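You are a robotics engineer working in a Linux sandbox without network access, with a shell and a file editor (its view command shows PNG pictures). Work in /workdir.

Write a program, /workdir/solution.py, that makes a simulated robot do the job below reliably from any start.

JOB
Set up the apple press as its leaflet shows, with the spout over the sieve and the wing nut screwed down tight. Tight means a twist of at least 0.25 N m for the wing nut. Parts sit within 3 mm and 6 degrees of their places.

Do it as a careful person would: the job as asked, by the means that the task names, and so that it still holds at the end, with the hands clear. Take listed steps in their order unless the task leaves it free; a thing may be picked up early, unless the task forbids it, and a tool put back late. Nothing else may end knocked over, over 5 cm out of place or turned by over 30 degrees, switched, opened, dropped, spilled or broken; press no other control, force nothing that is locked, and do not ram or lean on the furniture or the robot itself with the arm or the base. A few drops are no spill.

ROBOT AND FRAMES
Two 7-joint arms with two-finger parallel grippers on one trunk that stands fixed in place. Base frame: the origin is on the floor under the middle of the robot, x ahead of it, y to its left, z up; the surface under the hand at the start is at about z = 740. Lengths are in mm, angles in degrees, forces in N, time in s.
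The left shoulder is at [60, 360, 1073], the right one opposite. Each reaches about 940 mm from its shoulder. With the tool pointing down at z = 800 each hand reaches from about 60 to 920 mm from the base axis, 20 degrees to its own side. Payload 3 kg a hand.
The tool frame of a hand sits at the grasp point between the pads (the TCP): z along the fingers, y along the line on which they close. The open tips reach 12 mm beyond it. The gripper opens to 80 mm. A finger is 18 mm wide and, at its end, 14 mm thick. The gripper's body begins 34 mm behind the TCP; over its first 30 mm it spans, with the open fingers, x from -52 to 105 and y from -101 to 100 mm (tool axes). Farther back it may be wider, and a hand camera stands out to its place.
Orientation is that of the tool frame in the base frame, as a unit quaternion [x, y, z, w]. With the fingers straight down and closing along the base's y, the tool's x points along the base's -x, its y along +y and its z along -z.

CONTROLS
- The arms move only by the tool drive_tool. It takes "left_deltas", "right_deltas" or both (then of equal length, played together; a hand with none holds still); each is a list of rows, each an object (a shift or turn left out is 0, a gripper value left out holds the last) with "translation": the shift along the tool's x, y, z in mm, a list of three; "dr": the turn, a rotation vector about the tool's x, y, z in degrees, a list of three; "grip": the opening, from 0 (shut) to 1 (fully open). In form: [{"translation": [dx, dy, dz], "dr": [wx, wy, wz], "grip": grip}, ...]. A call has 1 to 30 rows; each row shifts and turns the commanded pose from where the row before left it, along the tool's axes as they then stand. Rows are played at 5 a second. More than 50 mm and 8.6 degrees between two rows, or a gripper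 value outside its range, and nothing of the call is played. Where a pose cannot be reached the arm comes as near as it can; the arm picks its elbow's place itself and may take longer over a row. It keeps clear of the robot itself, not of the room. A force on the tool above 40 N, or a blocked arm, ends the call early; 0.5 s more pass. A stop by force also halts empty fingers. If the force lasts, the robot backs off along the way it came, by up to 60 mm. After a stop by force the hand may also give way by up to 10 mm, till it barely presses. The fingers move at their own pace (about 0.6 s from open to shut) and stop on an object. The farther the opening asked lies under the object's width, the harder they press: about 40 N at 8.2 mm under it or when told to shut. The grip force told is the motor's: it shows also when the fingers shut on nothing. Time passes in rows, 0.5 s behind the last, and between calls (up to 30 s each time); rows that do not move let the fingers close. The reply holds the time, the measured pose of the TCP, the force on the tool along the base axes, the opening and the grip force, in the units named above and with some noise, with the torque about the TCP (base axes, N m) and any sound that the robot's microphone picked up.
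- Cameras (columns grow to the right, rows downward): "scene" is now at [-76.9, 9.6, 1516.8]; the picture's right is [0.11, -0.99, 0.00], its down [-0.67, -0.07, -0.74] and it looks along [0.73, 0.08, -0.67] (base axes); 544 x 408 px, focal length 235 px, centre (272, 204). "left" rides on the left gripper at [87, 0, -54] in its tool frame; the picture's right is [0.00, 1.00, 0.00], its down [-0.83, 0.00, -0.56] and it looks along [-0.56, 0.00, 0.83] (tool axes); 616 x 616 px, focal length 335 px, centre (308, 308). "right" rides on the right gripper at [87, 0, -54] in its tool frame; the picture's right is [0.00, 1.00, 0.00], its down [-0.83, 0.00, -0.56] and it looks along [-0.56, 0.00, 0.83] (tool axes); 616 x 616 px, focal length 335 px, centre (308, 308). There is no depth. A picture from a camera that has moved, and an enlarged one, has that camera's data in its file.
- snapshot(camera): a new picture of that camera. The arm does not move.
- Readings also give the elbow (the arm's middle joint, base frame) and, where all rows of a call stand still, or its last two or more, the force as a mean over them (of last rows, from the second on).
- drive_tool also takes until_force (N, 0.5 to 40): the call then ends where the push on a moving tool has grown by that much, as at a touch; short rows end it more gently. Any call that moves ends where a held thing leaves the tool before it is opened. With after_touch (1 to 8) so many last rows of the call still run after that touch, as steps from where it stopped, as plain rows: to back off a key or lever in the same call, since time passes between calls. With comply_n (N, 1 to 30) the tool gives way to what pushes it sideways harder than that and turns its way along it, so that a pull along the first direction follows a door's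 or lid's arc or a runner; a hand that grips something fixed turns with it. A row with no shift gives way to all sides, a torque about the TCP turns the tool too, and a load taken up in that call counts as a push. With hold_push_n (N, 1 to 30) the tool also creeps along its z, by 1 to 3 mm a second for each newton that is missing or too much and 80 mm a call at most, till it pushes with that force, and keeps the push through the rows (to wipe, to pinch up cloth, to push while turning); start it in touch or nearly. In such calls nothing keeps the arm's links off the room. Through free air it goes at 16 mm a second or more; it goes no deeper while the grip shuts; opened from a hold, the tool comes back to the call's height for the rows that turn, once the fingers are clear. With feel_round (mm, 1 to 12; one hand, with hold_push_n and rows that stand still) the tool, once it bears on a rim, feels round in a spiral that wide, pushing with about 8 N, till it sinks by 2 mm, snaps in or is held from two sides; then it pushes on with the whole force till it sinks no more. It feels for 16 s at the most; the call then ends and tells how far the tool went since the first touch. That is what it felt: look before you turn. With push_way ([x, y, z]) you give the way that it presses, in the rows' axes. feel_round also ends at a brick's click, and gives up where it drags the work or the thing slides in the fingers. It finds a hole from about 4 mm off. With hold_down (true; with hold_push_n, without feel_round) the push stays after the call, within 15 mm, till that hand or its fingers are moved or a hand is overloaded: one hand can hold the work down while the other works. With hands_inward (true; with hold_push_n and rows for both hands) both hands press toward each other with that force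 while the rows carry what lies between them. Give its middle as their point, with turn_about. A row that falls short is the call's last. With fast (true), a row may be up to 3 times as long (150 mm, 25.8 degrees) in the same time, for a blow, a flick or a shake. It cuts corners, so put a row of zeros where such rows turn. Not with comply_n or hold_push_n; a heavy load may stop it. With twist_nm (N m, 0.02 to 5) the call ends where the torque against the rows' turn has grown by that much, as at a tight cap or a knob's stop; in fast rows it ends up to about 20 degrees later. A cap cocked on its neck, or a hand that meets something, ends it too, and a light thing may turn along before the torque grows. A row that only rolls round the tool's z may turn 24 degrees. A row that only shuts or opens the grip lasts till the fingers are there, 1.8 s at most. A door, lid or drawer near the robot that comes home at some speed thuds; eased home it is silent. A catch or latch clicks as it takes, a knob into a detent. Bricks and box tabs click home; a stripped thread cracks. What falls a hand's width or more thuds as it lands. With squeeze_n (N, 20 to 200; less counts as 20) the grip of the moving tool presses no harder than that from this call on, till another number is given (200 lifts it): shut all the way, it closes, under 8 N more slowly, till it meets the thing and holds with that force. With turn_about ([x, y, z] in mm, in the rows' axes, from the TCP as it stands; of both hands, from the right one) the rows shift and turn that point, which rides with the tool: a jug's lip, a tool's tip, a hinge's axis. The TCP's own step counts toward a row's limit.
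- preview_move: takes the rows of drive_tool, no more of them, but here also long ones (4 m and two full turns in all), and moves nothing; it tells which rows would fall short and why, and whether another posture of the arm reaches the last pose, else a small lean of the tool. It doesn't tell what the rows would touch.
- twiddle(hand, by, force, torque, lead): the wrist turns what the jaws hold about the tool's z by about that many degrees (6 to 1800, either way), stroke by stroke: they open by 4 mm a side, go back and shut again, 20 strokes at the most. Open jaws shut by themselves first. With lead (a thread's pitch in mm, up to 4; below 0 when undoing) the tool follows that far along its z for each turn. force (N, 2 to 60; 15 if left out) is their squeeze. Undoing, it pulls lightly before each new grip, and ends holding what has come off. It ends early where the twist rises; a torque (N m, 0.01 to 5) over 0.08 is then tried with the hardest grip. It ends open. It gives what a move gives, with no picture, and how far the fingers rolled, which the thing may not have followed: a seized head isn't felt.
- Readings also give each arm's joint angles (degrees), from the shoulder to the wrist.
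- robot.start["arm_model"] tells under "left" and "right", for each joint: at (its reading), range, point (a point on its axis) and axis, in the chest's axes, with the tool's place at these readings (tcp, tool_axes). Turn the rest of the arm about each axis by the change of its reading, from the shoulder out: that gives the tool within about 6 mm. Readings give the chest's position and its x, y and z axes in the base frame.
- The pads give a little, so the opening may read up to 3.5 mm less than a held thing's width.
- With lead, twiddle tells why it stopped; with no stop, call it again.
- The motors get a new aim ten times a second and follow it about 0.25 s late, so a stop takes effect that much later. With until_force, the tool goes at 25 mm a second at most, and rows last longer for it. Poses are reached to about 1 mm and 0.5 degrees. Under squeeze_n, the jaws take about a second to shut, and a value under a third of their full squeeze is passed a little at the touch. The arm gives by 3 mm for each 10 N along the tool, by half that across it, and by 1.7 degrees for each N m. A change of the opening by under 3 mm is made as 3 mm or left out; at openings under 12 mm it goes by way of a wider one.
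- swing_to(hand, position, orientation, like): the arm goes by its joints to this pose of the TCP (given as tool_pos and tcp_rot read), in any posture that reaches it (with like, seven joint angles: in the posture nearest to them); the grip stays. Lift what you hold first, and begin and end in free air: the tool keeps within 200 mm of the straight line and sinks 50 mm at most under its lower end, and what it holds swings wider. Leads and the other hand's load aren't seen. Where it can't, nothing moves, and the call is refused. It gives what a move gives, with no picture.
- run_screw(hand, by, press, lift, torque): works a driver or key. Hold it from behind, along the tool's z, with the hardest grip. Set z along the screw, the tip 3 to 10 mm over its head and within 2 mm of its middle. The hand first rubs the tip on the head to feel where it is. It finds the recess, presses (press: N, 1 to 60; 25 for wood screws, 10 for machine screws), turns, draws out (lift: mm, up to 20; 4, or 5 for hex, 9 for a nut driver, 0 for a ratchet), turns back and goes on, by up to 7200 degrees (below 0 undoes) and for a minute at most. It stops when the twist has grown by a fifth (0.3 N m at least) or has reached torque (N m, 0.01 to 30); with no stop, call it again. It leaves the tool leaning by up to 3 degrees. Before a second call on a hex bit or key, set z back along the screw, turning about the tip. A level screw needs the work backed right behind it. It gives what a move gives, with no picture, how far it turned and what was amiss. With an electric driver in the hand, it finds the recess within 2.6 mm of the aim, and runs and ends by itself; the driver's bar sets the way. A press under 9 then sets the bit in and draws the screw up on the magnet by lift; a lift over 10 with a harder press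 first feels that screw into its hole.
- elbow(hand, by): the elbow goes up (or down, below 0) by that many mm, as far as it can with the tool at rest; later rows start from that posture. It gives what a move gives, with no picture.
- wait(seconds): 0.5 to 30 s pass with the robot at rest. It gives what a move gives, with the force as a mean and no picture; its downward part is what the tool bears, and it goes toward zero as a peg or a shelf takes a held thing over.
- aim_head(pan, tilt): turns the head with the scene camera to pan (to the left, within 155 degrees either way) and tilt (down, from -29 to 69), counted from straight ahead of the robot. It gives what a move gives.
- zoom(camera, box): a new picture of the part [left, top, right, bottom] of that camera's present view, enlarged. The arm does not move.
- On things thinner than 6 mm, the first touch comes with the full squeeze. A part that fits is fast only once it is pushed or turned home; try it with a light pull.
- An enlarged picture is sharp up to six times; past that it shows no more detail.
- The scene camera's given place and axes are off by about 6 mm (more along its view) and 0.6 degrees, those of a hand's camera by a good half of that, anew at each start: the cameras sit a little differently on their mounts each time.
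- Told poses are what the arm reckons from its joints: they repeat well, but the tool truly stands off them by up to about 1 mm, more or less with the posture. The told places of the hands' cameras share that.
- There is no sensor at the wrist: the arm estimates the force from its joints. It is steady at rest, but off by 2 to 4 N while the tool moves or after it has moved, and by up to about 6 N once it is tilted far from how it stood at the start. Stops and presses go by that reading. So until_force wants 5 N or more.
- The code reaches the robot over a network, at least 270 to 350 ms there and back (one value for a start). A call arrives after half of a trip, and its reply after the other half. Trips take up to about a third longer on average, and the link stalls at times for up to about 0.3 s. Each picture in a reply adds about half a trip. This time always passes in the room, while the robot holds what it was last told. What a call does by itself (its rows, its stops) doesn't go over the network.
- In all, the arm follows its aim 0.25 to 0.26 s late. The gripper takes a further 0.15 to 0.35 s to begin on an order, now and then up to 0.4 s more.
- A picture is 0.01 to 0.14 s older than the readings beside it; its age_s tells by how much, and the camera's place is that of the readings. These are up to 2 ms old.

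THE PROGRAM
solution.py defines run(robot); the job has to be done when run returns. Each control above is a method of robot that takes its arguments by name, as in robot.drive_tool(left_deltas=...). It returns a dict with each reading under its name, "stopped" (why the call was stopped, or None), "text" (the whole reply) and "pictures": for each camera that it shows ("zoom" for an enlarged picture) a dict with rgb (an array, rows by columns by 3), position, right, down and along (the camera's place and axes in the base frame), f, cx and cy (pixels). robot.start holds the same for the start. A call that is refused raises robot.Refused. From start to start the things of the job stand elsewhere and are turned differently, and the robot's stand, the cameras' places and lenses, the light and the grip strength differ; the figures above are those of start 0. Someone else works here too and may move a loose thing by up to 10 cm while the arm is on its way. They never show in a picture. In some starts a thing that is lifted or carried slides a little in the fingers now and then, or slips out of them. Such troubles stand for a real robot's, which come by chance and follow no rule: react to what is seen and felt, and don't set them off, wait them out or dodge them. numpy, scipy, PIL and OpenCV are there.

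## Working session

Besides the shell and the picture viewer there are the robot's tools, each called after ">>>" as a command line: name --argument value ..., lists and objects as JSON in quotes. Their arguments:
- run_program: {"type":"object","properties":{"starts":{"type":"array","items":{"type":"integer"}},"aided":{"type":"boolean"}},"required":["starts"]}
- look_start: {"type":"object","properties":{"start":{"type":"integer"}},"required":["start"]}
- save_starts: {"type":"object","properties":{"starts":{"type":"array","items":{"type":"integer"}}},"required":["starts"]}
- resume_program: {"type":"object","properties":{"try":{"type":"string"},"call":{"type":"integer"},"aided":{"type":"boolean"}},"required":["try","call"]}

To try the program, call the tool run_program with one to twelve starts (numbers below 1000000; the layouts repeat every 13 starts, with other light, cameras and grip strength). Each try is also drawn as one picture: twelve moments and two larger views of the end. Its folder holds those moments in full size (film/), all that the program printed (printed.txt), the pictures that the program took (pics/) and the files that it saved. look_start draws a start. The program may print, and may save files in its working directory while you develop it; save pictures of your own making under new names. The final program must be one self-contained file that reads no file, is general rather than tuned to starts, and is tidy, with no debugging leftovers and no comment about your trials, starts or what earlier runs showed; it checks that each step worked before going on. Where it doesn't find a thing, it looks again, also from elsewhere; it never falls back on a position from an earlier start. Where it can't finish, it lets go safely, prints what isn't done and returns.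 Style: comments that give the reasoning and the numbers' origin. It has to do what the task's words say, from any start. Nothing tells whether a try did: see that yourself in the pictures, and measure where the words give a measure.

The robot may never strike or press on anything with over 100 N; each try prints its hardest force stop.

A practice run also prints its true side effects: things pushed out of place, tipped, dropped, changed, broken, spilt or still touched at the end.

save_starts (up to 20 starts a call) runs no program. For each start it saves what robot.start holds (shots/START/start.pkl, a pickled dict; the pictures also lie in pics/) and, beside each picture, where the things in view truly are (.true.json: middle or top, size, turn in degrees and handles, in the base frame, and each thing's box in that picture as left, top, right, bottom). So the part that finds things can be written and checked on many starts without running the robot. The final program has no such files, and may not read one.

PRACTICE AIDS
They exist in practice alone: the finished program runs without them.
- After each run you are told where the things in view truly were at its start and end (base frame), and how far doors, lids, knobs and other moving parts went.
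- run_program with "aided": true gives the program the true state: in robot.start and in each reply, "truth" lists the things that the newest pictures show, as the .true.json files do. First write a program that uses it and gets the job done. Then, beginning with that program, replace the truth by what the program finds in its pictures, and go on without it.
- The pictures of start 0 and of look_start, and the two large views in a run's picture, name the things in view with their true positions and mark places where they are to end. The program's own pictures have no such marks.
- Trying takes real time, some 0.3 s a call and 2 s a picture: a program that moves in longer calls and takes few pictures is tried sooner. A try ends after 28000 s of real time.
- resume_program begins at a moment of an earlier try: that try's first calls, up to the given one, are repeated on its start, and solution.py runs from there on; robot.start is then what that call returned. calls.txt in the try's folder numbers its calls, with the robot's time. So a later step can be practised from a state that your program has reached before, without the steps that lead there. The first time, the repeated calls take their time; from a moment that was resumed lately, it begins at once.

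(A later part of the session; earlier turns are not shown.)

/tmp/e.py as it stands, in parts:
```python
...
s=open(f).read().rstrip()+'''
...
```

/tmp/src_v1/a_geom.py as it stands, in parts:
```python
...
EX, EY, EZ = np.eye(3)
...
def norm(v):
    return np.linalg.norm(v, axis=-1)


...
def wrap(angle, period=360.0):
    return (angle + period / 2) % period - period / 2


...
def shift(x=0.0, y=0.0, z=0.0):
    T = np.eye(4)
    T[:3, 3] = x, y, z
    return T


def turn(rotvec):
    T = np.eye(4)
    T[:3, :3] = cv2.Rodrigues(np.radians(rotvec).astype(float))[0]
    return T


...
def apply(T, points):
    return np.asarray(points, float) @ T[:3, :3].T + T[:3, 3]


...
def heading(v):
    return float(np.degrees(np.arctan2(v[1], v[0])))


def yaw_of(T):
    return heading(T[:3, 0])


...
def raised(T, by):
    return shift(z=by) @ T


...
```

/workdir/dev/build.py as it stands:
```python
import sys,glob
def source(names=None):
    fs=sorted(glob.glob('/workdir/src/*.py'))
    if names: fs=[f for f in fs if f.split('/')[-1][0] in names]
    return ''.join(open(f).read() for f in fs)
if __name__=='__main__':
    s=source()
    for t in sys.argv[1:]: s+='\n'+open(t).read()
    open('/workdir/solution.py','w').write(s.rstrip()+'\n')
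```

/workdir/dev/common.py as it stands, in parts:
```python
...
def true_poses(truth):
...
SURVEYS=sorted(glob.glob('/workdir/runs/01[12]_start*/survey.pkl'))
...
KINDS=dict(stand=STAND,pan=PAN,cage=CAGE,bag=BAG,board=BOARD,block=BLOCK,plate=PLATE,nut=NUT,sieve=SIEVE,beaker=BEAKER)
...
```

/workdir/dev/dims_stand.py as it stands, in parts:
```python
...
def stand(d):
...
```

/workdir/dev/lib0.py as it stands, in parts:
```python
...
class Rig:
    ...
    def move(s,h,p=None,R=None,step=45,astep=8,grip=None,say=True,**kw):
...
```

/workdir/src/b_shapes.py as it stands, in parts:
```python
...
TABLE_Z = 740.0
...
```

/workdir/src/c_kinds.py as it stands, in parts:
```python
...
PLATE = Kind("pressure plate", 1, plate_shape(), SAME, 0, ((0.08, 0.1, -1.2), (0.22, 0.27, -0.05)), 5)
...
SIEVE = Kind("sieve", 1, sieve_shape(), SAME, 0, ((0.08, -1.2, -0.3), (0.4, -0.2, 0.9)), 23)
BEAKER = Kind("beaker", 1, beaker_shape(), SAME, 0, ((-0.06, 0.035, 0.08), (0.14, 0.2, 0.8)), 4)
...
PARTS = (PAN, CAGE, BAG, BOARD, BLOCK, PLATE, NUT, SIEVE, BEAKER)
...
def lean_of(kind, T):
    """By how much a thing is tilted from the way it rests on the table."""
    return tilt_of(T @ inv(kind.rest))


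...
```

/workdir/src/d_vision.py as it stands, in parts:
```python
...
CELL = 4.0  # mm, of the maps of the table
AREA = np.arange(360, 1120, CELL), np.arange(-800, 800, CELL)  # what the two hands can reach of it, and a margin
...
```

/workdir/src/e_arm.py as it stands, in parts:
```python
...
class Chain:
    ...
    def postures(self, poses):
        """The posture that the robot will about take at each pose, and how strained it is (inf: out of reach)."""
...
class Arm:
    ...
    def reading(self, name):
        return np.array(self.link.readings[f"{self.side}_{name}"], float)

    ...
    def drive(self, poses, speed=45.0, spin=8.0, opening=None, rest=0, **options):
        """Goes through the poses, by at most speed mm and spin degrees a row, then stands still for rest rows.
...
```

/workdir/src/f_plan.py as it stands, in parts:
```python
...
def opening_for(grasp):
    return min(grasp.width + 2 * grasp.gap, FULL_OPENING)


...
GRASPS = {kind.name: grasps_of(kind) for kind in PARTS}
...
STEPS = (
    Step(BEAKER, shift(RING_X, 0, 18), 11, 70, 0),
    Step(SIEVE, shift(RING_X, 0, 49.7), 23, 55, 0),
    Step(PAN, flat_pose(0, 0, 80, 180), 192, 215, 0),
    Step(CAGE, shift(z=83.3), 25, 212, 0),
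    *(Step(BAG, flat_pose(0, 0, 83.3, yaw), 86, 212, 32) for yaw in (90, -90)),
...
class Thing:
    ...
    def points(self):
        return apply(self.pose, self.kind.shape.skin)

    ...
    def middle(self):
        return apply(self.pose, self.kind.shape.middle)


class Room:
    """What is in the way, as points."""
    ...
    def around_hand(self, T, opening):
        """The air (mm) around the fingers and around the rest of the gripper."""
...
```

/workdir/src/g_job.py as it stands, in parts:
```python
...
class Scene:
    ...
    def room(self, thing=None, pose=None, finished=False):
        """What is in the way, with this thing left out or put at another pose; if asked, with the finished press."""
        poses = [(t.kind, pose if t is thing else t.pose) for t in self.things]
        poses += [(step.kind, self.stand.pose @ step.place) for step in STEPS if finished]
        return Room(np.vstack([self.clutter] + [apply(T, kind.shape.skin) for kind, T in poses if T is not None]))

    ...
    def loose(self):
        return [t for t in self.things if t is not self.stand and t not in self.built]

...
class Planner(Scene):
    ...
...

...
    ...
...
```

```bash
        pose = raised(arm.stand @ step.place, step.drop)
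        return self.rate(arm, thing, grasps, turns_of(thing.kind, pose), step.over - step.drop, self.room(thing, pose))

    @staticmethod
    def joined(starts, ends):
        """The moves from each start to the end with the same grasp."""
        return [a._replace(cost=a.cost + b.cost + a.grasp.cost, goal=b.goal) for a, b in zip(starts, ends)]

    @staticmethod
    def cheapest(moves):
        return min((m for m in moves if m and np.isfinite(m.cost)), key=lambda m: m.cost, default=None)

    @staticmethod
    def best_few(moves, number=5):
        return sorted((m for m in moves if np.isfinite(m.cost)), key=lambda m: m.cost + m.grasp.cost)[:number]

    def free_spots(self, thing, arms, elsewhere):
        """Places on the table with room for a thing, the handiest for these arms first."""
        radius = norm((thing.kind.shape.skin - thing.kind.shape.middle)[:, :2]).max()
        cells = grid(*AREA)
        air = cKDTree(self.room(None if elsewhere else thing, finished=True).points[:, :2]).query(cells)[0] - radius
        inside = ndimage.distance_transform_edt(np.pad(self.top, 1))[1:-1, 1:-1].ravel() * CELL - radius
        # A hand works best about 600 from its shoulder, and with air around the thing.
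        cost = sum(np.abs(norm(cells - arm.shoulder[:2]) - 600) for arm in arms) + 3 * np.maximum(0, 70 - air)
        cost[(air < 14) | (inside < 15)] = np.inf
        spots = []
        while len(spots) < 4 and np.isfinite(cost.min()):
            spots.append(cells[cost.argmin()])
            cost[norm(cells - spots[-1]) < 90] = np.inf
        return spots

    @staticmethod
    def landings(kind, attitude, spots):
        """The poses in which a thing, held in this attitude and turned about the vertical, touches the table at the spots."""
        down = shift(*-apply(attitude, kind.shape.middle)[:2], -apply(attitude, kind.shape.skin)[:, 2].min()) @ attitude
        return [flat_pose(*spot, TABLE_Z, yaw) @ down for spot in spots for yaw in range(0, 360, 30)]

    def plan_detour(self, starts, ends):
        """The cheapest move to a spot on the table from which the part can be brought to one of the ends."""
        moves = []
        for first, second in itertools.product(self.arms, self.arms):
            before, after = (self.best_few([m for m in some if m.arm is arm]) for some, arm in ((starts, first), (ends, second)))
            if not before or not after:
                continue
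            thing = before[0].thing
            before, room = [m for m in before if m.thing is thing], self.room(thing)
            least = sum(m[0].cost + m[0].grasp.cost for m in (before, after))
            for pose in self.landings(thing.kind, thing.kind.rest, self.free_spots(thing, (first, second), False)):
                if moves and self.cheapest(moves).cost < least + 1.0:
                    break
                there = self.cheapest(self.joined(before, self.rate(first, thing, [m.grasp for m in before], [pose], LOOK_HEIGHT, room)))
                on = there and self.cheapest(self.joined(
                    self.rate(second, thing, [m.grasp for m in after], turns_of(thing.kind, pose), LOOK_HEIGHT, room), after))
                if on:
                    moves.append(there._replace(cost=there.cost + on.cost))
        return self.cheapest(moves)

    def plan_landing(self, start):
        """The move on from this start to a free spot.  What the hand can't turn upright it sets down as near to that
        as it can: the thing then tips the rest of the way, or at least lies better for the next try."""
        arm, thing, kind = start.arm, start.thing, start.thing.kind
        spots, room = self.free_spots(thing, [arm], True), self.room(thing)
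        closing = unit((start.source @ start.grasp.pose)[:3, 1] * (1, 1, 0))
        tipped = [turn(angle * axis) @ start.source for axis in (closing, np.cross(EZ, closing)) for angle in span(120, 10)]
        tipped = [T for T in tipped if lean_of(kind, T) < lean_of(kind, start.source) - 25]
        for attitude in [kind.rest] + sorted(tipped, key=lambda T: lean_of(kind, T)) if spots else ():
            ends = self.rate(arm, thing, [start.grasp], self.landings(kind, attitude, spots), LOOK_HEIGHT, room)
            move = self.cheapest(self.joined([start], ends))
            if move:
                return move._replace(cost=move.cost + lean_of(kind, attitude) / 10)
        return None

    def plan_drag(self, thing):
        """The cheapest straight drag after which a hand can take the thing."""
        moves, room, finished = [], self.room(thing), self.room(thing, finished=True)
        points, grasps = thing.points[::5], GRASPS[thing.kind.name]
        for arm in self.arms if PRESSES[thing.kind.name] and lean_of(thing.kind, thing.pose) < 10 else ():
            starts = self.best_few(self.departures(arm, thing, PRESSES))
            for length, angle in itertools.product((50, 100, 150), span(75, 25)) if starts else ():
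                pull = apply(turn(angle * EZ), unit((arm.shoulder - thing.middle) * (1, 1, 0)) * length)
                if min(room.tree.query(points + pull * part)[0].min() for part in np.linspace(0.1, 1, 10)) < 8:
                    continue
                move = next((m for m in starts if all(
                    self.cheapest(self.rate(arm, thing, [m.grasp], [shift(*pull * part) @ m.source], LOOK_HEIGHT, room))
                    for part in (0.33, 0.67, 1))), None)
                if move:
                    goal = shift(*pull) @ move.source
                    after = min(m.cost + m.grasp.cost for m in self.rate(arm, thing, grasps, turns_of(thing.kind, goal), LOOK_HEIGHT, finished))
                    moves.append(move._replace(cost=move.cost + min(after, 20) + length / 100, goal=goal))
        return self.cheapest(moves)

    def plan_aside(self, thing):
        """The cheapest move of a thing to somewhere handier, by any means."""
        table = GRASPS if lean_of(thing.kind, thing.pose) < 10 else ALL_GRASPS
        starts = [m for arm in self.arms for m in self.best_few(self.departures(arm, thing, table), 16)]
        return self.cheapest(map(self.plan_landing, starts)) or self.plan_drag(thing)

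    def plan_clearing(self, thing):
        """A move that takes a neighbour out of the way to a thing."""
        for other in sorted(self.loose(), key=lambda t: norm(t.middle - thing.middle))[1:5]:
            pose, other.pose = other.pose, None
            helps = self.plan_aside(thing)
            other.pose = pose
            move = helps and self.plan_aside(other)
            if move:
                return move
        return None

    def plan_fetch(self):
        """An early move of a part that the hands could no longer get at past the finished press."""
        for thing in self.loose():
            far = min(norm((thing.middle - arm.shoulder)[:2]) for arm in self.arms) > 700
            if far and not any(self.cheapest(self.departures(arm, thing, finished=True)) for arm in self.arms):
                move = self.plan_aside(thing)
                if move:
                    return move
        return None

    def plan_step(self, step):
        """The next move toward this step, and whether it ends in the step's place."""
        things = [t for t in self.loose() if t.kind is step.kind]
        strays = sorted(filter(self.over_stand, self.loose()), key=lambda t: -t.points[:, 2].max())
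        if len(strays) > 1 or strays and strays[0] not in things:
            return self.plan_aside(strays[0]), False
        fetch = self.plan_fetch() if step.kind is PAN and not strays else None
        if fetch:
            return fetch, False
        things, starts, ends, direct = strays or things, [], [], []
        for arm in self.arms:
            arrivals = self.arrivals(arm, things[0], step, GRASPS[step.kind.name])
            ends += arrivals
            for thing in things:
                departures = self.departures(arm, thing)
                starts += departures
                direct += self.joined(departures, arrivals)
        move = self.cheapest(direct)
        detour = self.plan_detour(starts, ends) if not move or move.cost > 4 else None
        if move and not (detour and detour.cost + 1 < move.cost):
            return move, True
        return detour or self.cheapest(map(self.plan_aside, things)) or self.cheapest(map(self.plan_clearing, things)), False


class Job(Planner):
    def __init__(self, robot):
        super().__init__(robot)
        self.move, self.tight = None, False

    def approach(self, move):
        """Looks at the thing from above its grasp, and goes down to 4 mm over the grasp, which it returns."""
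        arm, thing, grasp = move.arm, move.thing, move.grasp
        height = self.lift_for(thing)
        self.travel(arm, raised(move.source @ grasp.pose, height), opening_for(grasp))
        pose, share = locate(thing.kind, move.source, [self.look(arm)], 6, 6, self.near(move.source, thing))
        if share < SEEN:
            raise Trouble(f"a {thing.kind.name} was not where it had been")
        thing.pose, tool = pose, pose @ grasp.pose
        if arm.drive([raised(tool, height - 20), raised(tool, 4)], until_force=TOUCH):
            raise Trouble(f"the fingers met something on their way to a {thing.kind.name}")
        return tool

    def take(self, move):
        arm, thing, grasp = move.arm, move.thing, move.grasp
        lift = self.lift_for(thing) if self.over_stand(thing) else 30
        arm.drive([self.approach(move)], until_force=TOUCH)
        arm.drive([], opening=0, rest=1)
        arm.held, arm.grasp, arm.grip = thing, grasp, inv(arm.pose) @ thing.pose
        if arm.opening > grasp.width + 4 or not self.measure_grip(arm):
            self.let_go(arm, thing.pose, LOOK_HEIGHT * EZ)
            raise Trouble(f"the fingers did not close on a {thing.kind.name} as they should")
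        if arm.drive([raised(arm.pose, lift)], until_force=2 * TOUCH):
            raise Trouble(f"a {thing.kind.name} is stuck")

    def measure_grip(self, arm):
        """Finds how the thing sits in the fingers: it may slide along the pads, and turn between them."""
        if not arm.holding:
            return False
        shape, shot = arm.held.kind.shape, self.shoot(arm)
        view, tool = self.view_of(arm, shot), shift(*arm.offset) @ shot.tool
        others = self.near(tool, arm.held)
        turned = [tool @ turn(angle * EY) @ arm.grip for angle in span(21, 3)]
        slid = scan(shape, turned, grid(span(12, 1.5), [0], span(12, 1.5)) @ tool[:3, :3].T, [view], 1.0, others)
        stayed, slid = (fit(shape, T, [view], (2, 0.7, 2, 0.7, 3, 1.5), others, tool) for T in (tool @ arm.grip, slid))
        pose, share = slid if slid[1] > stayed[1] + 0.03 else stayed
        if share > SEEN:
            arm.grip, arm.held.pose = inv(tool) @ pose, pose
        return share > SEEN

    def put(self, arm, goal, step):
        """Brings the held thing to the goal, down to where the hand can let it go."""
        thing, name = arm.held, step.kind.name
        aside = 5.0 if step.kind in (BAG, BOARD) else 0.0  # their notches pass the spindle with more air

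        def tool_at(height, aside=0.0):
            return raised(goal @ shift(y=aside), height) @ inv(arm.grip)

        def check_grip():
            if not self.measure_grip(arm):
                raise Trouble(f"a {name} is not seen in the fingers")
            held_as, end = arm.grasp._replace(pose=inv(arm.grip)), raised(goal, step.drop)
            if norm(difference(held_as.pose, arm.grasp.pose)) > 5 and not self.cheapest(
                    self.rate(arm, thing, [held_as], [end], step.over - step.drop, self.room(thing))):
                raise Trouble(f"a {name} has slid too far in the fingers")

        self.travel(arm, tool_at(step.over, aside))
        check_grip()
        if arm.drive([tool_at(step.over, aside), tool_at(step.entry, aside), tool_at(step.entry)], until_force=TOUCH):
            raise Trouble(f"a {name} met something on its way down")
        for miss in np.vstack([(0, 0), arc(1.0, count=4), arc(2.0, 22, 382, 8)]):
            check_grip()
            arm.drive([shift(*miss) @ tool_at(step.entry)], rest=1)
            arm.drive([shift(*miss) @ tool_at(step.drop or -2.5)], until_force=TOUCH)
            height = (arm.pose @ arm.grip - goal)[2, 3]
            if height < step.drop + 1.5:
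                return
            arm.drive([raised(arm.pose, step.entry - height)], speed=10, rest=1)
        raise Trouble(f"a {name} would not go in")

    @staticmethod
    def let_go(arm, pose, away):
        arm.held.pose, arm.held = pose, None
        arm.drive([], opening=min(max(opening_for(arm.grasp), arm.opening + 6), FULL_OPENING), rest=2)
        if arm.drive([shift(*away) @ arm.pose], until_force=TOUCH):
            raise Trouble("the fingers caught on something")

    def lay_down(self, arm, pose):
        """Sets the held thing on the table, with the hand as planned: one that has slid settles as it is let go."""
        thing, tool = arm.held, pose @ arm.grasp.pose
        self.travel(arm, raised(tool, 45))
        self.measure_grip(arm)
        sunk = TABLE_Z - apply(tool @ arm.grip, thing.kind.shape.skin)[:, 2].min()
        arm.drive([raised(tool, sunk - 2.5)], until_force=TOUCH)
        self.let_go(arm, arm.pose @ arm.grip, LOOK_HEIGHT * EZ)
        self.see_resting(arm, thing, pose, 10)

    def drag(self, move):
        arm, thing = move.arm, move.thing
        if not arm.drive([raised(self.approach(move), -10)], until_force=TOUCH):
            raise Trouble(f"the fingers did not meet a {thing.kind.name}")
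        pull = move.goal[:3, 3] - move.source[:3, 3]
        arm.drive([shift(*pull) @ arm.pose], speed=8, hold_push_n=6, push_way=(-arm.pose[2, :3]).tolist())
        thing.pose = shift(*pull) @ thing.pose
        arm.drive([raised(arm.pose, LOOK_HEIGHT)], speed=20, rest=1)
        self.see_resting(arm, thing, thing.pose, 25)

    def see_resting(self, arm, thing, pose, within):
        """Finds a thing that was just left on the table at about this pose."""
        thing.pose, share = locate(thing.kind, pose, [self.look(arm)], within, 2 * within, self.near(pose, thing))
        if share < 0.6 or lean_of(thing.kind, pose) > 5:
            self.search(thing)

    @staticmethod
    def in_place(arm, pose, step):
        """The task allows 3 mm and 6 degrees; a little of that is left for the error of measuring."""
        miss, middle = inv(arm.stand @ step.place) @ pose, step.kind.shape.middle
        turned = wrap(yaw_of(miss), step.kind.period) if step.kind not in (BEAKER, SIEVE, CAGE, PLATE, NUT) else 0
        return norm(apply(miss, middle) - middle) < 2.6 and max(abs(turned), tilt_of(miss)) < 5.2

    def seems_in_place(self, arm, thing, step, views):
        pose, share = fit(thing.kind.shape, thing.pose, views, (2, 2, 0.7, 1, 1, 3), self.near(thing.pose, thing))
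        return share > SEEN and self.in_place(arm, pose, step)

    def advance(self):
        """Does the next move."""
        self.move = None
        if len(self.built) == len(STEPS):
            self.screw()
            return
        step = STEPS[len(self.built)]
        self.move, final = self.plan_step(step)
        move = self.move
        if not move:
            raise Trouble(f"no hand can get at a {step.kind.name}")
        arm, thing = move.arm, move.thing
        if not move.grasp.width:
            self.drag(move)
            return
        self.take(move)
        if not final:
            self.lay_down(arm, move.goal)
            return
        goal = raised(move.goal, -step.drop)
        self.put(arm, goal, step)
        # The nut is held from the side, with one finger under its wing: the hand leaves backward.
        self.let_go(arm, goal, -50 * arm.pose[:3, 2] if step.kind is NUT else (step.over - step.drop) * EZ)
        if not self.seems_in_place(arm, thing, step, [self.look(arm)]):
            raise Trouble(f"a {step.kind.name} does not seem to be in its place")
        self.built.append(thing)

    def recover(self):
        """After a trouble: empties the hands, and looks again at the part that was handled and at the press."""
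        for arm in self.arms:
            thing = arm.held
            if thing and not arm.holding:
                thing.pose, arm.held = arm.pose @ arm.grip, None
            elif thing:
                move = self.plan_landing(Move(0.0, arm, thing, arm.grasp, arm.pose @ inv(arm.grasp.pose), None))
                if not move:
                    raise Trouble(f"there is no room to put a {thing.kind.name} down")
                self.lay_down(arm, move.goal)
        for thing in self.loose():
            if thing.pose is None or self.move and thing is self.move.thing:
                arm, step = self.search(thing), STEPS[len(self.built)]
                if thing.kind is step.kind and self.in_place(arm, thing.pose, step):
                    self.built.append(thing)
                elif norm((thing.middle - self.stand.middle)[:2]) < 250:
                    self.inspect()

    def inspect(self):
        """Looks whether the parts that lie open on the press are still in their places.  One that is found
        elsewhere counts as loose again, and so do those of the later steps."""
        arm, views = self.look_around(self.stand.pose[:3, 3]) if self.built else (None, [])
        for k, (thing, step) in enumerate(zip(self.built, STEPS)):
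            shown, whole = (sum(len(outline(thing.kind.shape, thing.pose, view, hiding)[0]) for view in views)
                            for hiding in (self.near(thing.pose, thing), ()))
            if shown > 0.5 * whole and not self.seems_in_place(arm, thing, step, views):
                if self.find_at(thing, thing.middle, views) and not self.in_place(arm, thing.pose, step):
                    del self.built[k:]
                    return

    def screw(self):
        """Runs the nut down with the half-open fingers as a spanner on its wings."""
        nut = self.built[-1]
        seat = self.stand.pose[2, 3] + NUT_SEAT

        def tool_at(arm, yaw, height):
            return flat_pose(*arm.stand[:2, 3], nut.pose[2, 3] + height, yaw) @ DOWN

        options = [(arm.chain.postures(tool_at(arm, yaw, 62)[None])[1][0], arm, yaw)
                   for arm in self.arms for yaw in yaw_of(nut.pose) + np.array([0, 180])]
        _, arm, yaw = min(options, key=lambda option: option[0])
        self.travel(arm, tool_at(arm, yaw, 62), 42)
        for _ in range(20):  # 10 mm at a pitch of 1.75 make twelve half turns
            if arm.free_roll[1] > 180:
                arm.roll(-180)
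            expected = tool_at(arm, yaw_of(arm.pose @ DOWN), 0) @ DOWN
            pose, share = locate(NUT, expected, [self.look(arm)], 0, 90, self.near(expected, nut), rise=1.5)
            if share < SEEN:
                raise Trouble("the nut is not seen on the spindle")
            nut.pose = pose
            yaw = yaw_of(expected) + wrap(yaw_of(nut.pose) - yaw_of(expected), 180)
            if abs(yaw - yaw_of(expected)) > 15:
                arm.drive([tool_at(arm, yaw, 62)])
            if arm.drive([tool_at(arm, yaw_of(arm.pose @ DOWN), 26)], until_force=TOUCH):
                raise Trouble("the fingers met the nut's wings")
            near_seat = nut.pose[2, 3] < seat + 2
            tight = arm.roll(arm.free_roll[0], 8 if near_seat else 24, twist_nm=0.42) and self.feels_tight(arm)
            arm.roll(-45)  # back to the middle between the wings
            arm.drive([raised(arm.pose, 36)])
            if tight:
                if nut.pose[2, 3] > seat + 4:
                    raise Trouble("the nut binds above its seat")
                self.tight = True
                return
        raise Trouble("the nut does not get tight")

    @staticmethod
    def feels_tight(arm):
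        """Turns on by small steps until the twist is plain at rest.  Its reading wanders by 0.2 N m."""
        for _ in range(8):
            arm.roll(2, rest=1)
            if arm.reading("ft_torque")[2] > 0.55:
                return True
        return False

    def assemble(self):
        """Moves on until the nut is tight.  Gives up when the same trouble comes a fifth time at one step."""
        troubles, shaken = Counter(), False
        for _ in range(4 * len(STEPS)):
            try:
                if shaken:
                    self.recover()
                shaken = False
                self.advance()
            except Trouble as trouble:
                shaken = True
                troubles[len(self.built), str(trouble)] += 1
                if max(troubles.values()) == 5:
                    raise
                print(f"Looking again: {trouble}.")
                if self.move:
                    self.mishaps[self.move.arm, id(self.move.grasp)] += 1
            if self.tight:
                return
        raise Trouble("too many moves were needed")

    def withdraw(self):
        """Leaves the hands empty and clear.  What is still held is lowered until it rests, and let go there."""
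        for arm in sorted(self.arms, key=lambda a: not a.held):
            try:
                if arm.held and arm.holding:
                    arm.drive([raised(arm.pose, TABLE_Z - arm.pose[2, 3])], until_force=TOUCH)
                    self.let_go(arm, arm.pose @ arm.grip, LOOK_HEIGHT * EZ)
                arm.held = None
                self.follow_route(arm, arm.home)
            except Trouble as trouble:
                print(f"While withdrawing: {trouble}.")


def run(robot):
    job = Job(robot)
    try:
        job.survey()
        job.assemble()
        print("The press is set up and the nut is tight.")
    except Trouble as trouble:
        undone = [f"placing a {step.kind.name}" for step in STEPS[len(job.built):]] + ["tightening the nut"]
        print(f"Giving up: {trouble}. Not done: {', '.join(undone)}.")
    job.withdraw()
E
python3 dev/build.py; python3 -m pyflakes solution.py; python3 -c "
import time;t=time.time();exec(open('solution.py').read());print(time.time()-t,{k:(len(v),len(ALL_GRASPS[k]),len(PRESSES[k])) for k,v in GRASPS.items()})
for k in PARTS: print(k.name,len(attitudes(k,(0,22.5))),len(attitudes(k,np.arange(45,181,22.5))),len(k.shape.skin),len(k.shape.edges))"
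```

```text
0.6641466617584229 {'drip pan': (68, 116, 0), 'cage': (4, 52, 0), 'pulp bag': (108, 324, 0), 'half-moon board': (56, 200, 384), 'block': (35, 131, 192), 'pressure plate': (7, 79, 0), 'wing nut': (30, 102, 96), 'sieve': (7, 55, 0), 'beaker': (7, 79, 0)}
drip pan 17 97 1802 488
cage 17 48 2000 400
pulp bag 112 1200 1600 173
half-moon board 112 1200 918 220
block 112 272 172 176
pressure plate 17 97 460 269
wing nut 112 672 272 220
sieve 17 97 552 198
beaker 17 97 1038 162
python3.13: No module named pyflakes
```

```bash
cd /workdir; cat dev/x_survey.py; sed -n 1,30p dev/t_plan.py; ls runs/01[12]*/survey.pkl
```

```text
import pickle
def aim(target,head,elev,dist,flip=False):
    R=turn(head*EZ)@(turn((elev-55.8)*EY)@DOWN if not flip else turn(180*EZ)@turn((180-elev-55.8)*EY)@DOWN)
    cam=R@CAMERA
    return shift(*(np.array(target)-cam[:3,2]*dist-cam[:3,3]))@R
def run(robot):
    link=Link(robot); arms=[Arm(link,s) for s in ('left','right')]
    truth=robot.start['truth']; log=[]
    st=[t for t in truth if t['name']=='press stand'][0]['centre']
    def go(a,T,tag,pic=True):
        P=a.pose; d=difference(T,P); 
        # unwind through the middle of the last joint's range
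        y0,y1=[a.sign*yaw_of(X@inv(DOWN)) for X in (P,T)]
        y0,y1=[wrap(y+60)-60 for y in (y0,y1)]
        tw=a.sign*(y1-y0); R1=turn(-tw*EZ)@T; dr=rotvec_of(R1@inv(P)); way=[]
        for k in np.linspace(0,1,int(max(abs(tw)/7.5,norm(d[:3])/44,norm(dr)/3))+2)[1:]:
            X=turn(k*tw*EZ)@turn(k*dr)@P; X[:3,3]=P[:3,3]+k*d[:3]; way.append(X)
        q0=a.reading('joint angles')
        s=a.drive(way,speed=49,spin=8.5,rest=2)
        if s: print(tag,s)
        r={k:v for k,v in link.readings.items() if k not in('pictures','truth','arm_model')}
        p=link.call('snapshot',camera=a.side)['pictures'][a.side] if pic else None
        log.append(dict(side=a.side,tag=tag,pic=p,r=r,T=T,way=way,q0=q0))
    for a in arms: a.drive([shift(0,0,1110-a.pose[2,3])@a.pose])
    for a in arms: go(a,flat_pose(450,a.sign*400,1110,0)@DOWN,'home',False)
    for a in arms:
        g=a.sign
        for box in ([90,400,200,510],[416,400,526,510]):
            log.append(dict(side=a.side,tag='finger',pic=link.call('zoom',camera=a.side,box=box)['pictures']['zoom'],r={k:v for k,v in link.readings.items() if k not in('pictures','truth','arm_model')}))
        go(a,aim((700,g*420,740),0,75,450),'survey')
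        go(a,aim((700,g*120,740),-g*15,75,450),'survey')
        c=np.array([st[0],st[1],800.])
        go(a,aim(c,g*40,70,360),'stand')
        go(a,aim(c,-g*20,56,380),'stand')
        go(a,aim(c,-g*90,60,380),'stand')
        go(a,aim(c,-g*140,80,360),'stand')
        go(a,aim((800,g*100,740),g*20,90,450,True),'survey')
        go(a,aim((830,g*400,740),g*20,90,450,True),'survey')
        go(a,flat_pose(450,a.sign*400,1110,0)@DOWN,'home',False)
    pickle.dump((truth,log,{k:v for k,v in robot.start.items() if k!='pictures'}),open('survey.pkl','wb'))
    print(link.readings['clock'])
exec(open('/workdir/dev/common.py').read())
CAL=pickle.load(open('/tmp/cal.pkl','rb'))
class R: pass
IM=[]
for f in SURVEYS[int(sys.argv[1])::int(sys.argv[2])]:
    truth,log,start=pickle.load(open(f,'rb')); tp=true_poses(truth)
    r=R(); r.start=start; link=Link(r); arms=[Arm(link,s) for s in('left','right')]
    L=[e for e in log if e['tag'] in('survey','stand')]
    views=[hand_view(e['pic'],shift(*CAL[f,e['side']][2])@told_tool(e['pic']),CAL[f,e['side']][0],80) for e in L]
    top=table_map(views); things=[Thing(KINDS[n],T) for n,T in tp]; t0=time.time()
    cl=clutter(views,top,[(t.kind.shape,t.pose) for t in things]); tc=time.time()-t0
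    pickle.dump((top,cl),open(f[:-4]+'_clutter.pkl','wb'))
    im=np.dstack([top*60]*3).astype(np.uint8).copy()
    for p in cl[np.argsort(cl[:,2])]: cv2.circle(im,(int((p[1]+800)/4),int((p[0]-360)/4)),2,(255,int((p[2]-740)*.8),0),-1)
    for t in things:
        for p in apply(t.pose,t.kind.shape.skin): im[int((p[0]-360)/4),int((p[1]+800)/4)]=(0,200,255)
    IM.append(im[::-1,::-1])
    S=[t for t in things if t.kind is STAND][0].pose; s=''
    def room(w=None): return Room(np.vstack([cl]+[apply(t.pose,t.kind.shape.skin) for t in things if t is not w]))
    for st in STEPS:
        places=list(st.places)
        while places:
            opts=[]; rm=room(); cand=[t for t in things if t.kind is st.kind and not t.placed]; G=GRASPS[st.kind.name]; gc=np.array([g.cost for g in G])
            for a in arms:
                pk=[rate_grasps(a,st.kind,t.pose,LOOK_HEIGHT,rm) for t in cand]
                pl=[rate_grasps(a,st.kind,raised(S@P,st.drop),st.over-st.drop,rm) for P in places]
                for (t,x),(k,y) in itertools.product(zip(cand,pk),enumerate(pl)):
                    c=x[0]+y[0]+gc; i=c.argmin(); opts.append((c[i],t,k,a,i,x,y))
            c,t,k,a,i,x,y=min(opts,key=lambda o:o[0])
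            if np.isinf(c): s+=f" {st.kind.name.split()[-1]}:NONE(pick {min((o[5][0]+gc).min() for o in opts):.1f} place {min((o[6][0]+gc).min() for o in opts):.1f})"
runs/011_start0/survey.pkl
runs/011_start1/survey.pkl
runs/011_start3/survey.pkl
runs/012_start10/survey.pkl
runs/012_start12/survey.pkl
runs/012_start15/survey.pkl
runs/012_start20/survey.pkl
runs/012_start22/survey.pkl
runs/012_start24/survey.pkl
runs/012_start31/survey.pkl
runs/012_start4/survey.pkl
runs/012_start6/survey.pkl
runs/012_start8/survey.pkl
```

```bash
cd /workdir; cat > dev/kin.py <<'E'
# kinematic dry run of the planner: kin.py first last [random]
exec(open('/workdir/dev/common.py').read())
class Mock:
    def __init__(s,start): s.start=start; s.job=None; s.rows=0
    def arm(s,k): return [a for a in s.job.arms if a.side+'_deltas' in k][0]
    def drive_tool(s,**k):
        a=s.arm(k); T=a.pose; q7=a.reading('joint angles')[6]; o=a.opening; P=[]
        for r in k[a.side+'_deltas']:
            T=T@shift(*r.get('translation',(0,0,0)))@turn(np.array(r.get('dr',(0,0,0)),float)); P.append(T); o=r['grip']*80 if 'grip' in r else o; s.rows+=1
        if o==0 and s.job.move: o=s.job.move.grasp.width
        q,st=a.chain.postures(np.array(P)); q[:,6]=np.unwrap(np.r_[q7,q[:,6]],period=360)[1:]
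        stop='touch' if s.job.move and not s.job.move.grasp.width and 'until_force' in k and len(P)==1 else None
        return {a.side+'_tool_pos':T[:3,3],a.side+'_tcp_rot':Rotation.from_matrix(T[:3,:3]).as_quat(),a.side+'_opening':o,a.side+'_joint angles':q[-1],'stopped':stop}
Arm.raise_elbow=lambda s:None
def locate(kind,T,*a,**k): return T,1.0
class Dry(Job):
    def look(s,arm): return None
    def measure_grip(s,arm): return True
    def seems_in_place(s,*a): return True
    def search(s,thing):
        l=lean_of(thing.kind,thing.pose)
        if 1<l<50:
            m=thing.middle; thing.pose=s.landings(thing.kind,thing.kind.rest,[m[:2]])[0]
        return s.arms[0]
    def inspect(s): pass
    def screw(s): s.tight=True
    def plan_step(s,step):
        t=time.time(); m,final=super().plan_step(step); t=time.time()-t
        if m and (not final or m.cost>4): s.out.append(f"{'' if final else 'aside-' if m.grasp.width else 'drag-'}{m.thing.kind.name.split()[-1]}@{len(s.built)}:{m.arm.side[0]}{m.cost:.1f}/{m.grasp.cost:.1f}"+(f"({t:.0f}s)" if t>6 else ''))
        return m,final
def make(n,random=False):
    f=SURVEYS[n%13]; truth,log,start=pickle.load(open(f,'rb')); robot=Mock(start); job=Dry(robot); robot.job=job; job.out=[]
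    job.top,job.clutter=pickle.load(open(f[:-4]+'_clutter.pkl','rb'))
    tp=true_poses(truth); job.things=[Thing(KINDS[k],T) for k,T in sorted(tp,key=lambda e:e[0]!='stand')]; job.stand=job.things[0]
    job.layout=int(f.split('start')[1].split('/')[0])%13
    for a in job.arms: a.stand=job.stand.pose; a.drive([a.home])
    if random:
        rng=np.random.default_rng(n); inside=ndimage.distance_transform_edt(np.pad(job.top,1))[1:-1,1:-1]*CELL
        for t in job.things[1:]*2:
            tree=cKDTree(job.room(t).points[:,:2]); c=t.middle; old=t.pose
            for _ in range(60):
                t.pose=shift(*c[:2]+rng.uniform(-130,130,2))@turn(rng.uniform(0,360)*EZ)@shift(*-c[:2])@old; p=t.points[::7,:2]
                ij=np.clip(((p-(AREA[0][0],AREA[1][0]))/CELL).astype(int),0,np.array(inside.shape)-1)
                far=780 if t.kind in(BEAKER,SIEVE,PLATE) else 900
                if tree.query(p)[0].min()>28 and inside[tuple(ij.T)].min()>15 and min(norm((t.middle-a.shoulder)[:2]) for a in job.arms)<far and t.middle[0]>490: break
            else: t.pose=old
    return job
if __name__=='__main__':
    import builtins
    for n in range(int(sys.argv[1]),int(sys.argv[2])):
        job=make(n,len(sys.argv)>3); t=time.time(); msgs=Counter(); print=lambda s:msgs.update([f"{len(job.built)}{s[14:]}"])
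        try: job.assemble(); res='ok'
        except Trouble as e:
            res='FAIL '+' '.join(f"{t.middle[:2].round()} d{min(norm((t.middle-a.shoulder)[:2]) for a in job.arms):.0f} r{wrap(yaw_of(t.pose)-heading(t.middle-min(job.arms,key=lambda a:norm(t.middle-a.shoulder)).shoulder)):.0f}" for t in job.loose() if t.kind is STEPS[len(job.built)].kind)
        builtins.print(n,f'L{job.layout}',res,f"{time.time()-t:.0f}s rows {job.link.robot.rows}",*job.out,dict(msgs) or '',flush=True)
E
export OMP_NUM_THREADS=1; (python3 dev/kin.py 0 7 > /tmp/k1 2>&1 & python3 dev/kin.py 7 13 > /tmp/k2 2>&1; wait); cat /tmp/k1 /tmp/k2
```

```text
Still running in the background as job /tmp/bash_jobs.1000/db5fb122aa17 (pid 3908).
```

```bash
cat /tmp/k1 /tmp/k2
```

```text
0 L0 FAIL [853. -28.] d860 r-55 40s rows 948 aside-pan@2:l0.9/0.1 aside-board@7:r2.2/0.4 drag-block@10:r2.8/0.5 {'11 no hand can get at a block.': 4}
1 L1 FAIL [645. 324.] d586 r-177 14s rows 137 aside-board@2:r3.4/0.8 aside-board@2:r4.2/0.8 aside-board@2:r6.6/0.8 aside-board@2:r10.6/0.8 aside-board@2:r16.2/0.8 {'2 the right hand has no free way.': 4}
2 L3 FAIL [922. 422.] d865 r-102 19s rows 276 {'5 no hand can get at a pulp bag.': 4}
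3 L10 FAIL [ 484. -152.] d472 r-146 335s rows 2563 aside-pan@2:l0.8/0.1 aside-bag@5:l4.2/2.5 aside-nut@13:l0.0/0.0 aside-nut@13:l0.0/0.0 aside-nut@13:l0.0/0.0 aside-nut@13:l0.0/0.0 aside-nut@13:l0.0/0.0 aside-nut@13:l0.0/0.0(10s) aside-nut@13:l0.0/0.0 aside-nut@13:l0.0/0.0(9s) aside-nut@13:l0.0/0.0 aside-nut@13:l0.0/0.0(8s) aside-nut@13:l0.0/0.0 aside-nut@13:l0.0/0.0(7s) aside-nut@13:l0.0/0.0 aside-nut@13:l0.0/0.0(10s) aside-nut@13:l0.0/0.0 aside-nut@13:l0.0/0.0(10s) aside-nut@13:l0.0/0.0 aside-nut@13:l0.0/0.0(9s) aside-nut@13:l0.0/0.0 aside-nut@13:l0.0/0.0(10s) aside-nut@13:l0.0/0.0 aside-nut@13:l0.0/0.0(10s) aside-nut@13:l0.0/0.0 aside-nut@13:l0.0/0.0(9s) aside-nut@13:l0.0/0.0 aside-nut@13:l0.0/0.0(9s) aside-nut@13:l0.0/0.0 aside-nut@13:l0.0/0.0(9s) aside-nut@13:l0.0/0.0 aside-nut@13:l0.0/0.0(9s) aside-nut@13:l0.0/0.0 aside-nut@13:l0.0/0.0(9s) aside-nut@13:l0.0/0.0 aside-nut@13:l0.0/0.0(9s) aside-nut@13:l0.0/0.0 aside-nut@13:l0.0/0.0(10s) aside-nut@13:l0.0/0.0 aside-nut@13:l0.0/0.0(10s) aside-nut@13:l0.0/0.0 aside-nut@13:l0.0/0.0(10s) aside-nut@13:l0.0/0.0 
7 L9 FAIL [ 484. -124.] d485 r31 350s rows 2660 aside-board@7:r1.2/0.2 aside-nut@13:l0.1/0.0 aside-nut@13:l0.0/0.0 aside-nut@13:l0.0/0.0(9s) aside-nut@13:l0.0/0.0 aside-nut@13:l0.0/0.0(8s) aside-nut@13:l0.0/0.0 aside-nut@13:l0.0/0.0(9s) aside-nut@13:l0.0/0.0 aside-nut@13:l0.0/0.0(9s) aside-nut@13:l0.0/0.0 aside-nut@13:l0.0/0.0(9s) aside-nut@13:l0.0/0.0 aside-nut@13:l0.0/0.0(9s) aside-nut@13:l0.0/0.0 aside-nut@13:l0.0/0.0(9s) aside-nut@13:l0.0/0.0 aside-nut@13:l0.0/0.0(8s) aside-nut@13:l0.0/0.0 aside-nut@13:l0.0/0.0(7s) aside-nut@13:l0.0/0.0 aside-nut@13:l0.0/0.0(8s) aside-nut@13:l0.0/0.0 aside-nut@13:l0.0/0.0(9s) aside-nut@13:l0.0/0.0 aside-nut@13:l0.0/0.0(9s) aside-nut@13:l0.0/0.0 aside-nut@13:l0.0/0.0(9s) aside-nut@13:l0.0/0.0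 aside-nut@13:l0.0/0.0(9s) aside-nut@13:l0.0/0.0 aside-nut@13:l0.0/0.0(9s) aside-nut@13:l0.0/0.0 aside-nut@13:l0.0/0.0(9s) aside-nut@13:l0.0/0.0 aside-nut@13:l0.0/0.0(9s) aside-nut@13:l0.0/0.0 aside-nut@13:l0.0/0.0(9s) aside-nut@13:l0.0/0.0 aside-nut@13:l0.0/0.0(9s) aside-nut@13:l0.0/0.0 aside-nut@13:l0.0/0.0(9s) aside-nut@13:l0.0/0.0 
8 L11 FAIL [540. 720.] d600 r113 223s rows 2109 aside-bag@5:l1.9/0.3 aside-nut@13:l0.1/0.0 aside-nut@13:l0.0/0.0 aside-nut@13:l0.0/0.0 aside-nut@13:l0.0/0.0 aside-nut@13:l0.0/0.0 aside-nut@13:l0.0/0.0 aside-nut@13:l0.0/0.0 aside-nut@13:l0.0/0.0 aside-nut@13:l0.0/0.0 aside-nut@13:l0.0/0.0 aside-nut@13:l0.0/0.0 aside-nut@13:l0.0/0.0 aside-nut@13:l0.0/0.0 aside-nut@13:l0.0/0.0 aside-nut@13:l0.0/0.0 aside-nut@13:l0.0/0.0 aside-nut@13:l0.0/0.0 aside-nut@13:l0.0/0.0 aside-nut@13:l0.0/0.0 aside-nut@13:l0.0/0.0 aside-nut@13:l0.0/0.0 aside-nut@13:l0.0/0.0 aside-nut@13:l0.0/0.0 aside-nut@13:l0.0/0.0 aside-nut@13:l0.0/0.0 aside-nut@13:l0.0/0.0 aside-nut@13:l0.0/0.0 aside-nut@13:l0.0/0.0 aside-nut@13:l0.0/0.0 aside-nut@13:l0.0/0.0 aside-nut@13:l0.0/0.0 aside-nut@13:l0.0/0.0 aside-nut@13:l0.0/0.0 aside-nut@13:l0.0/0.0 aside-nut@13:l0.0/0.0 aside-nut@13:l0.0/0.0 aside-nut@13:l0.0/0.0 aside-nut@13:l0.0/0.0 aside-nut@13:l0.0/0.0 aside-nut@13:l0.0/0.0 aside-nut@13:l0.0/0.0 aside-nut@13:l0.0/0.0 
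```

```bash
cd /workdir; kill -- -$(cat /tmp/bash_jobs.1000/db5fb122aa17/pid); cat > /tmp/t.py <<'E'
__name__='x'; exec(open('/workdir/dev/kin.py').read())
for k in PARTS:
    room=Room(apply(shift(z=TABLE_Z)@k.rest,k.shape.skin)); bad=[]
    for i,g in enumerate(GRASPS[k.name]):
        T=shift(z=TABLE_Z)@k.rest@g.pose
        a=np.min([room.around_hand(raised(T,h),opening_for(g)) for h in (0,12,30,55,85)],0)
        if a[0]<0.8 or a[1]<3: bad.append(f"{i}:{a[0]:.1f}/{a[1]:.0f}")
    print(k.name,len(GRASPS[k.name]),*bad)
E
python3 /tmp/t.py
```

```text
drip pan 68 4:0.0/18 5:0.0/8 6:0.0/0 7:0.0/3
cage 4
pulp bag 108 12:3.9/1 13:3.5/0 26:3.6/1 27:3.2/0 33:3.6/1 34:3.2/0 47:3.9/1 48:3.5/0 57:0.0/17 58:0.0/9 60:0.0/17 61:0.0/2 63:0.0/17 64:0.0/2 66:0.0/17 67:0.0/2 69:0.0/17 70:0.0/2 72:0.0/17 73:0.0/2 75:0.0/17 76:0.0/2 78:0.0/17 79:0.0/2 81:0.0/17 82:0.0/2 84:0.0/17 85:0.0/2 87:0.0/17 88:0.0/2 90:0.0/17 91:0.0/2 93:0.0/17 94:0.0/2 96:0.0/17 97:0.0/9 98:0.0/26 99:0.6/29 101:0.0/20 102:0.0/10 103:0.0/26 104:0.6/29 106:0.0/20 107:0.0/10
half-moon board 56
block 35 27:3.0/0 34:3.0/0
pressure plate 7
wing nut 30 6:2.2/0 27:2.2/0 28:-31.0/-86 29:-31.0/-86
sieve 7
beaker 7
```

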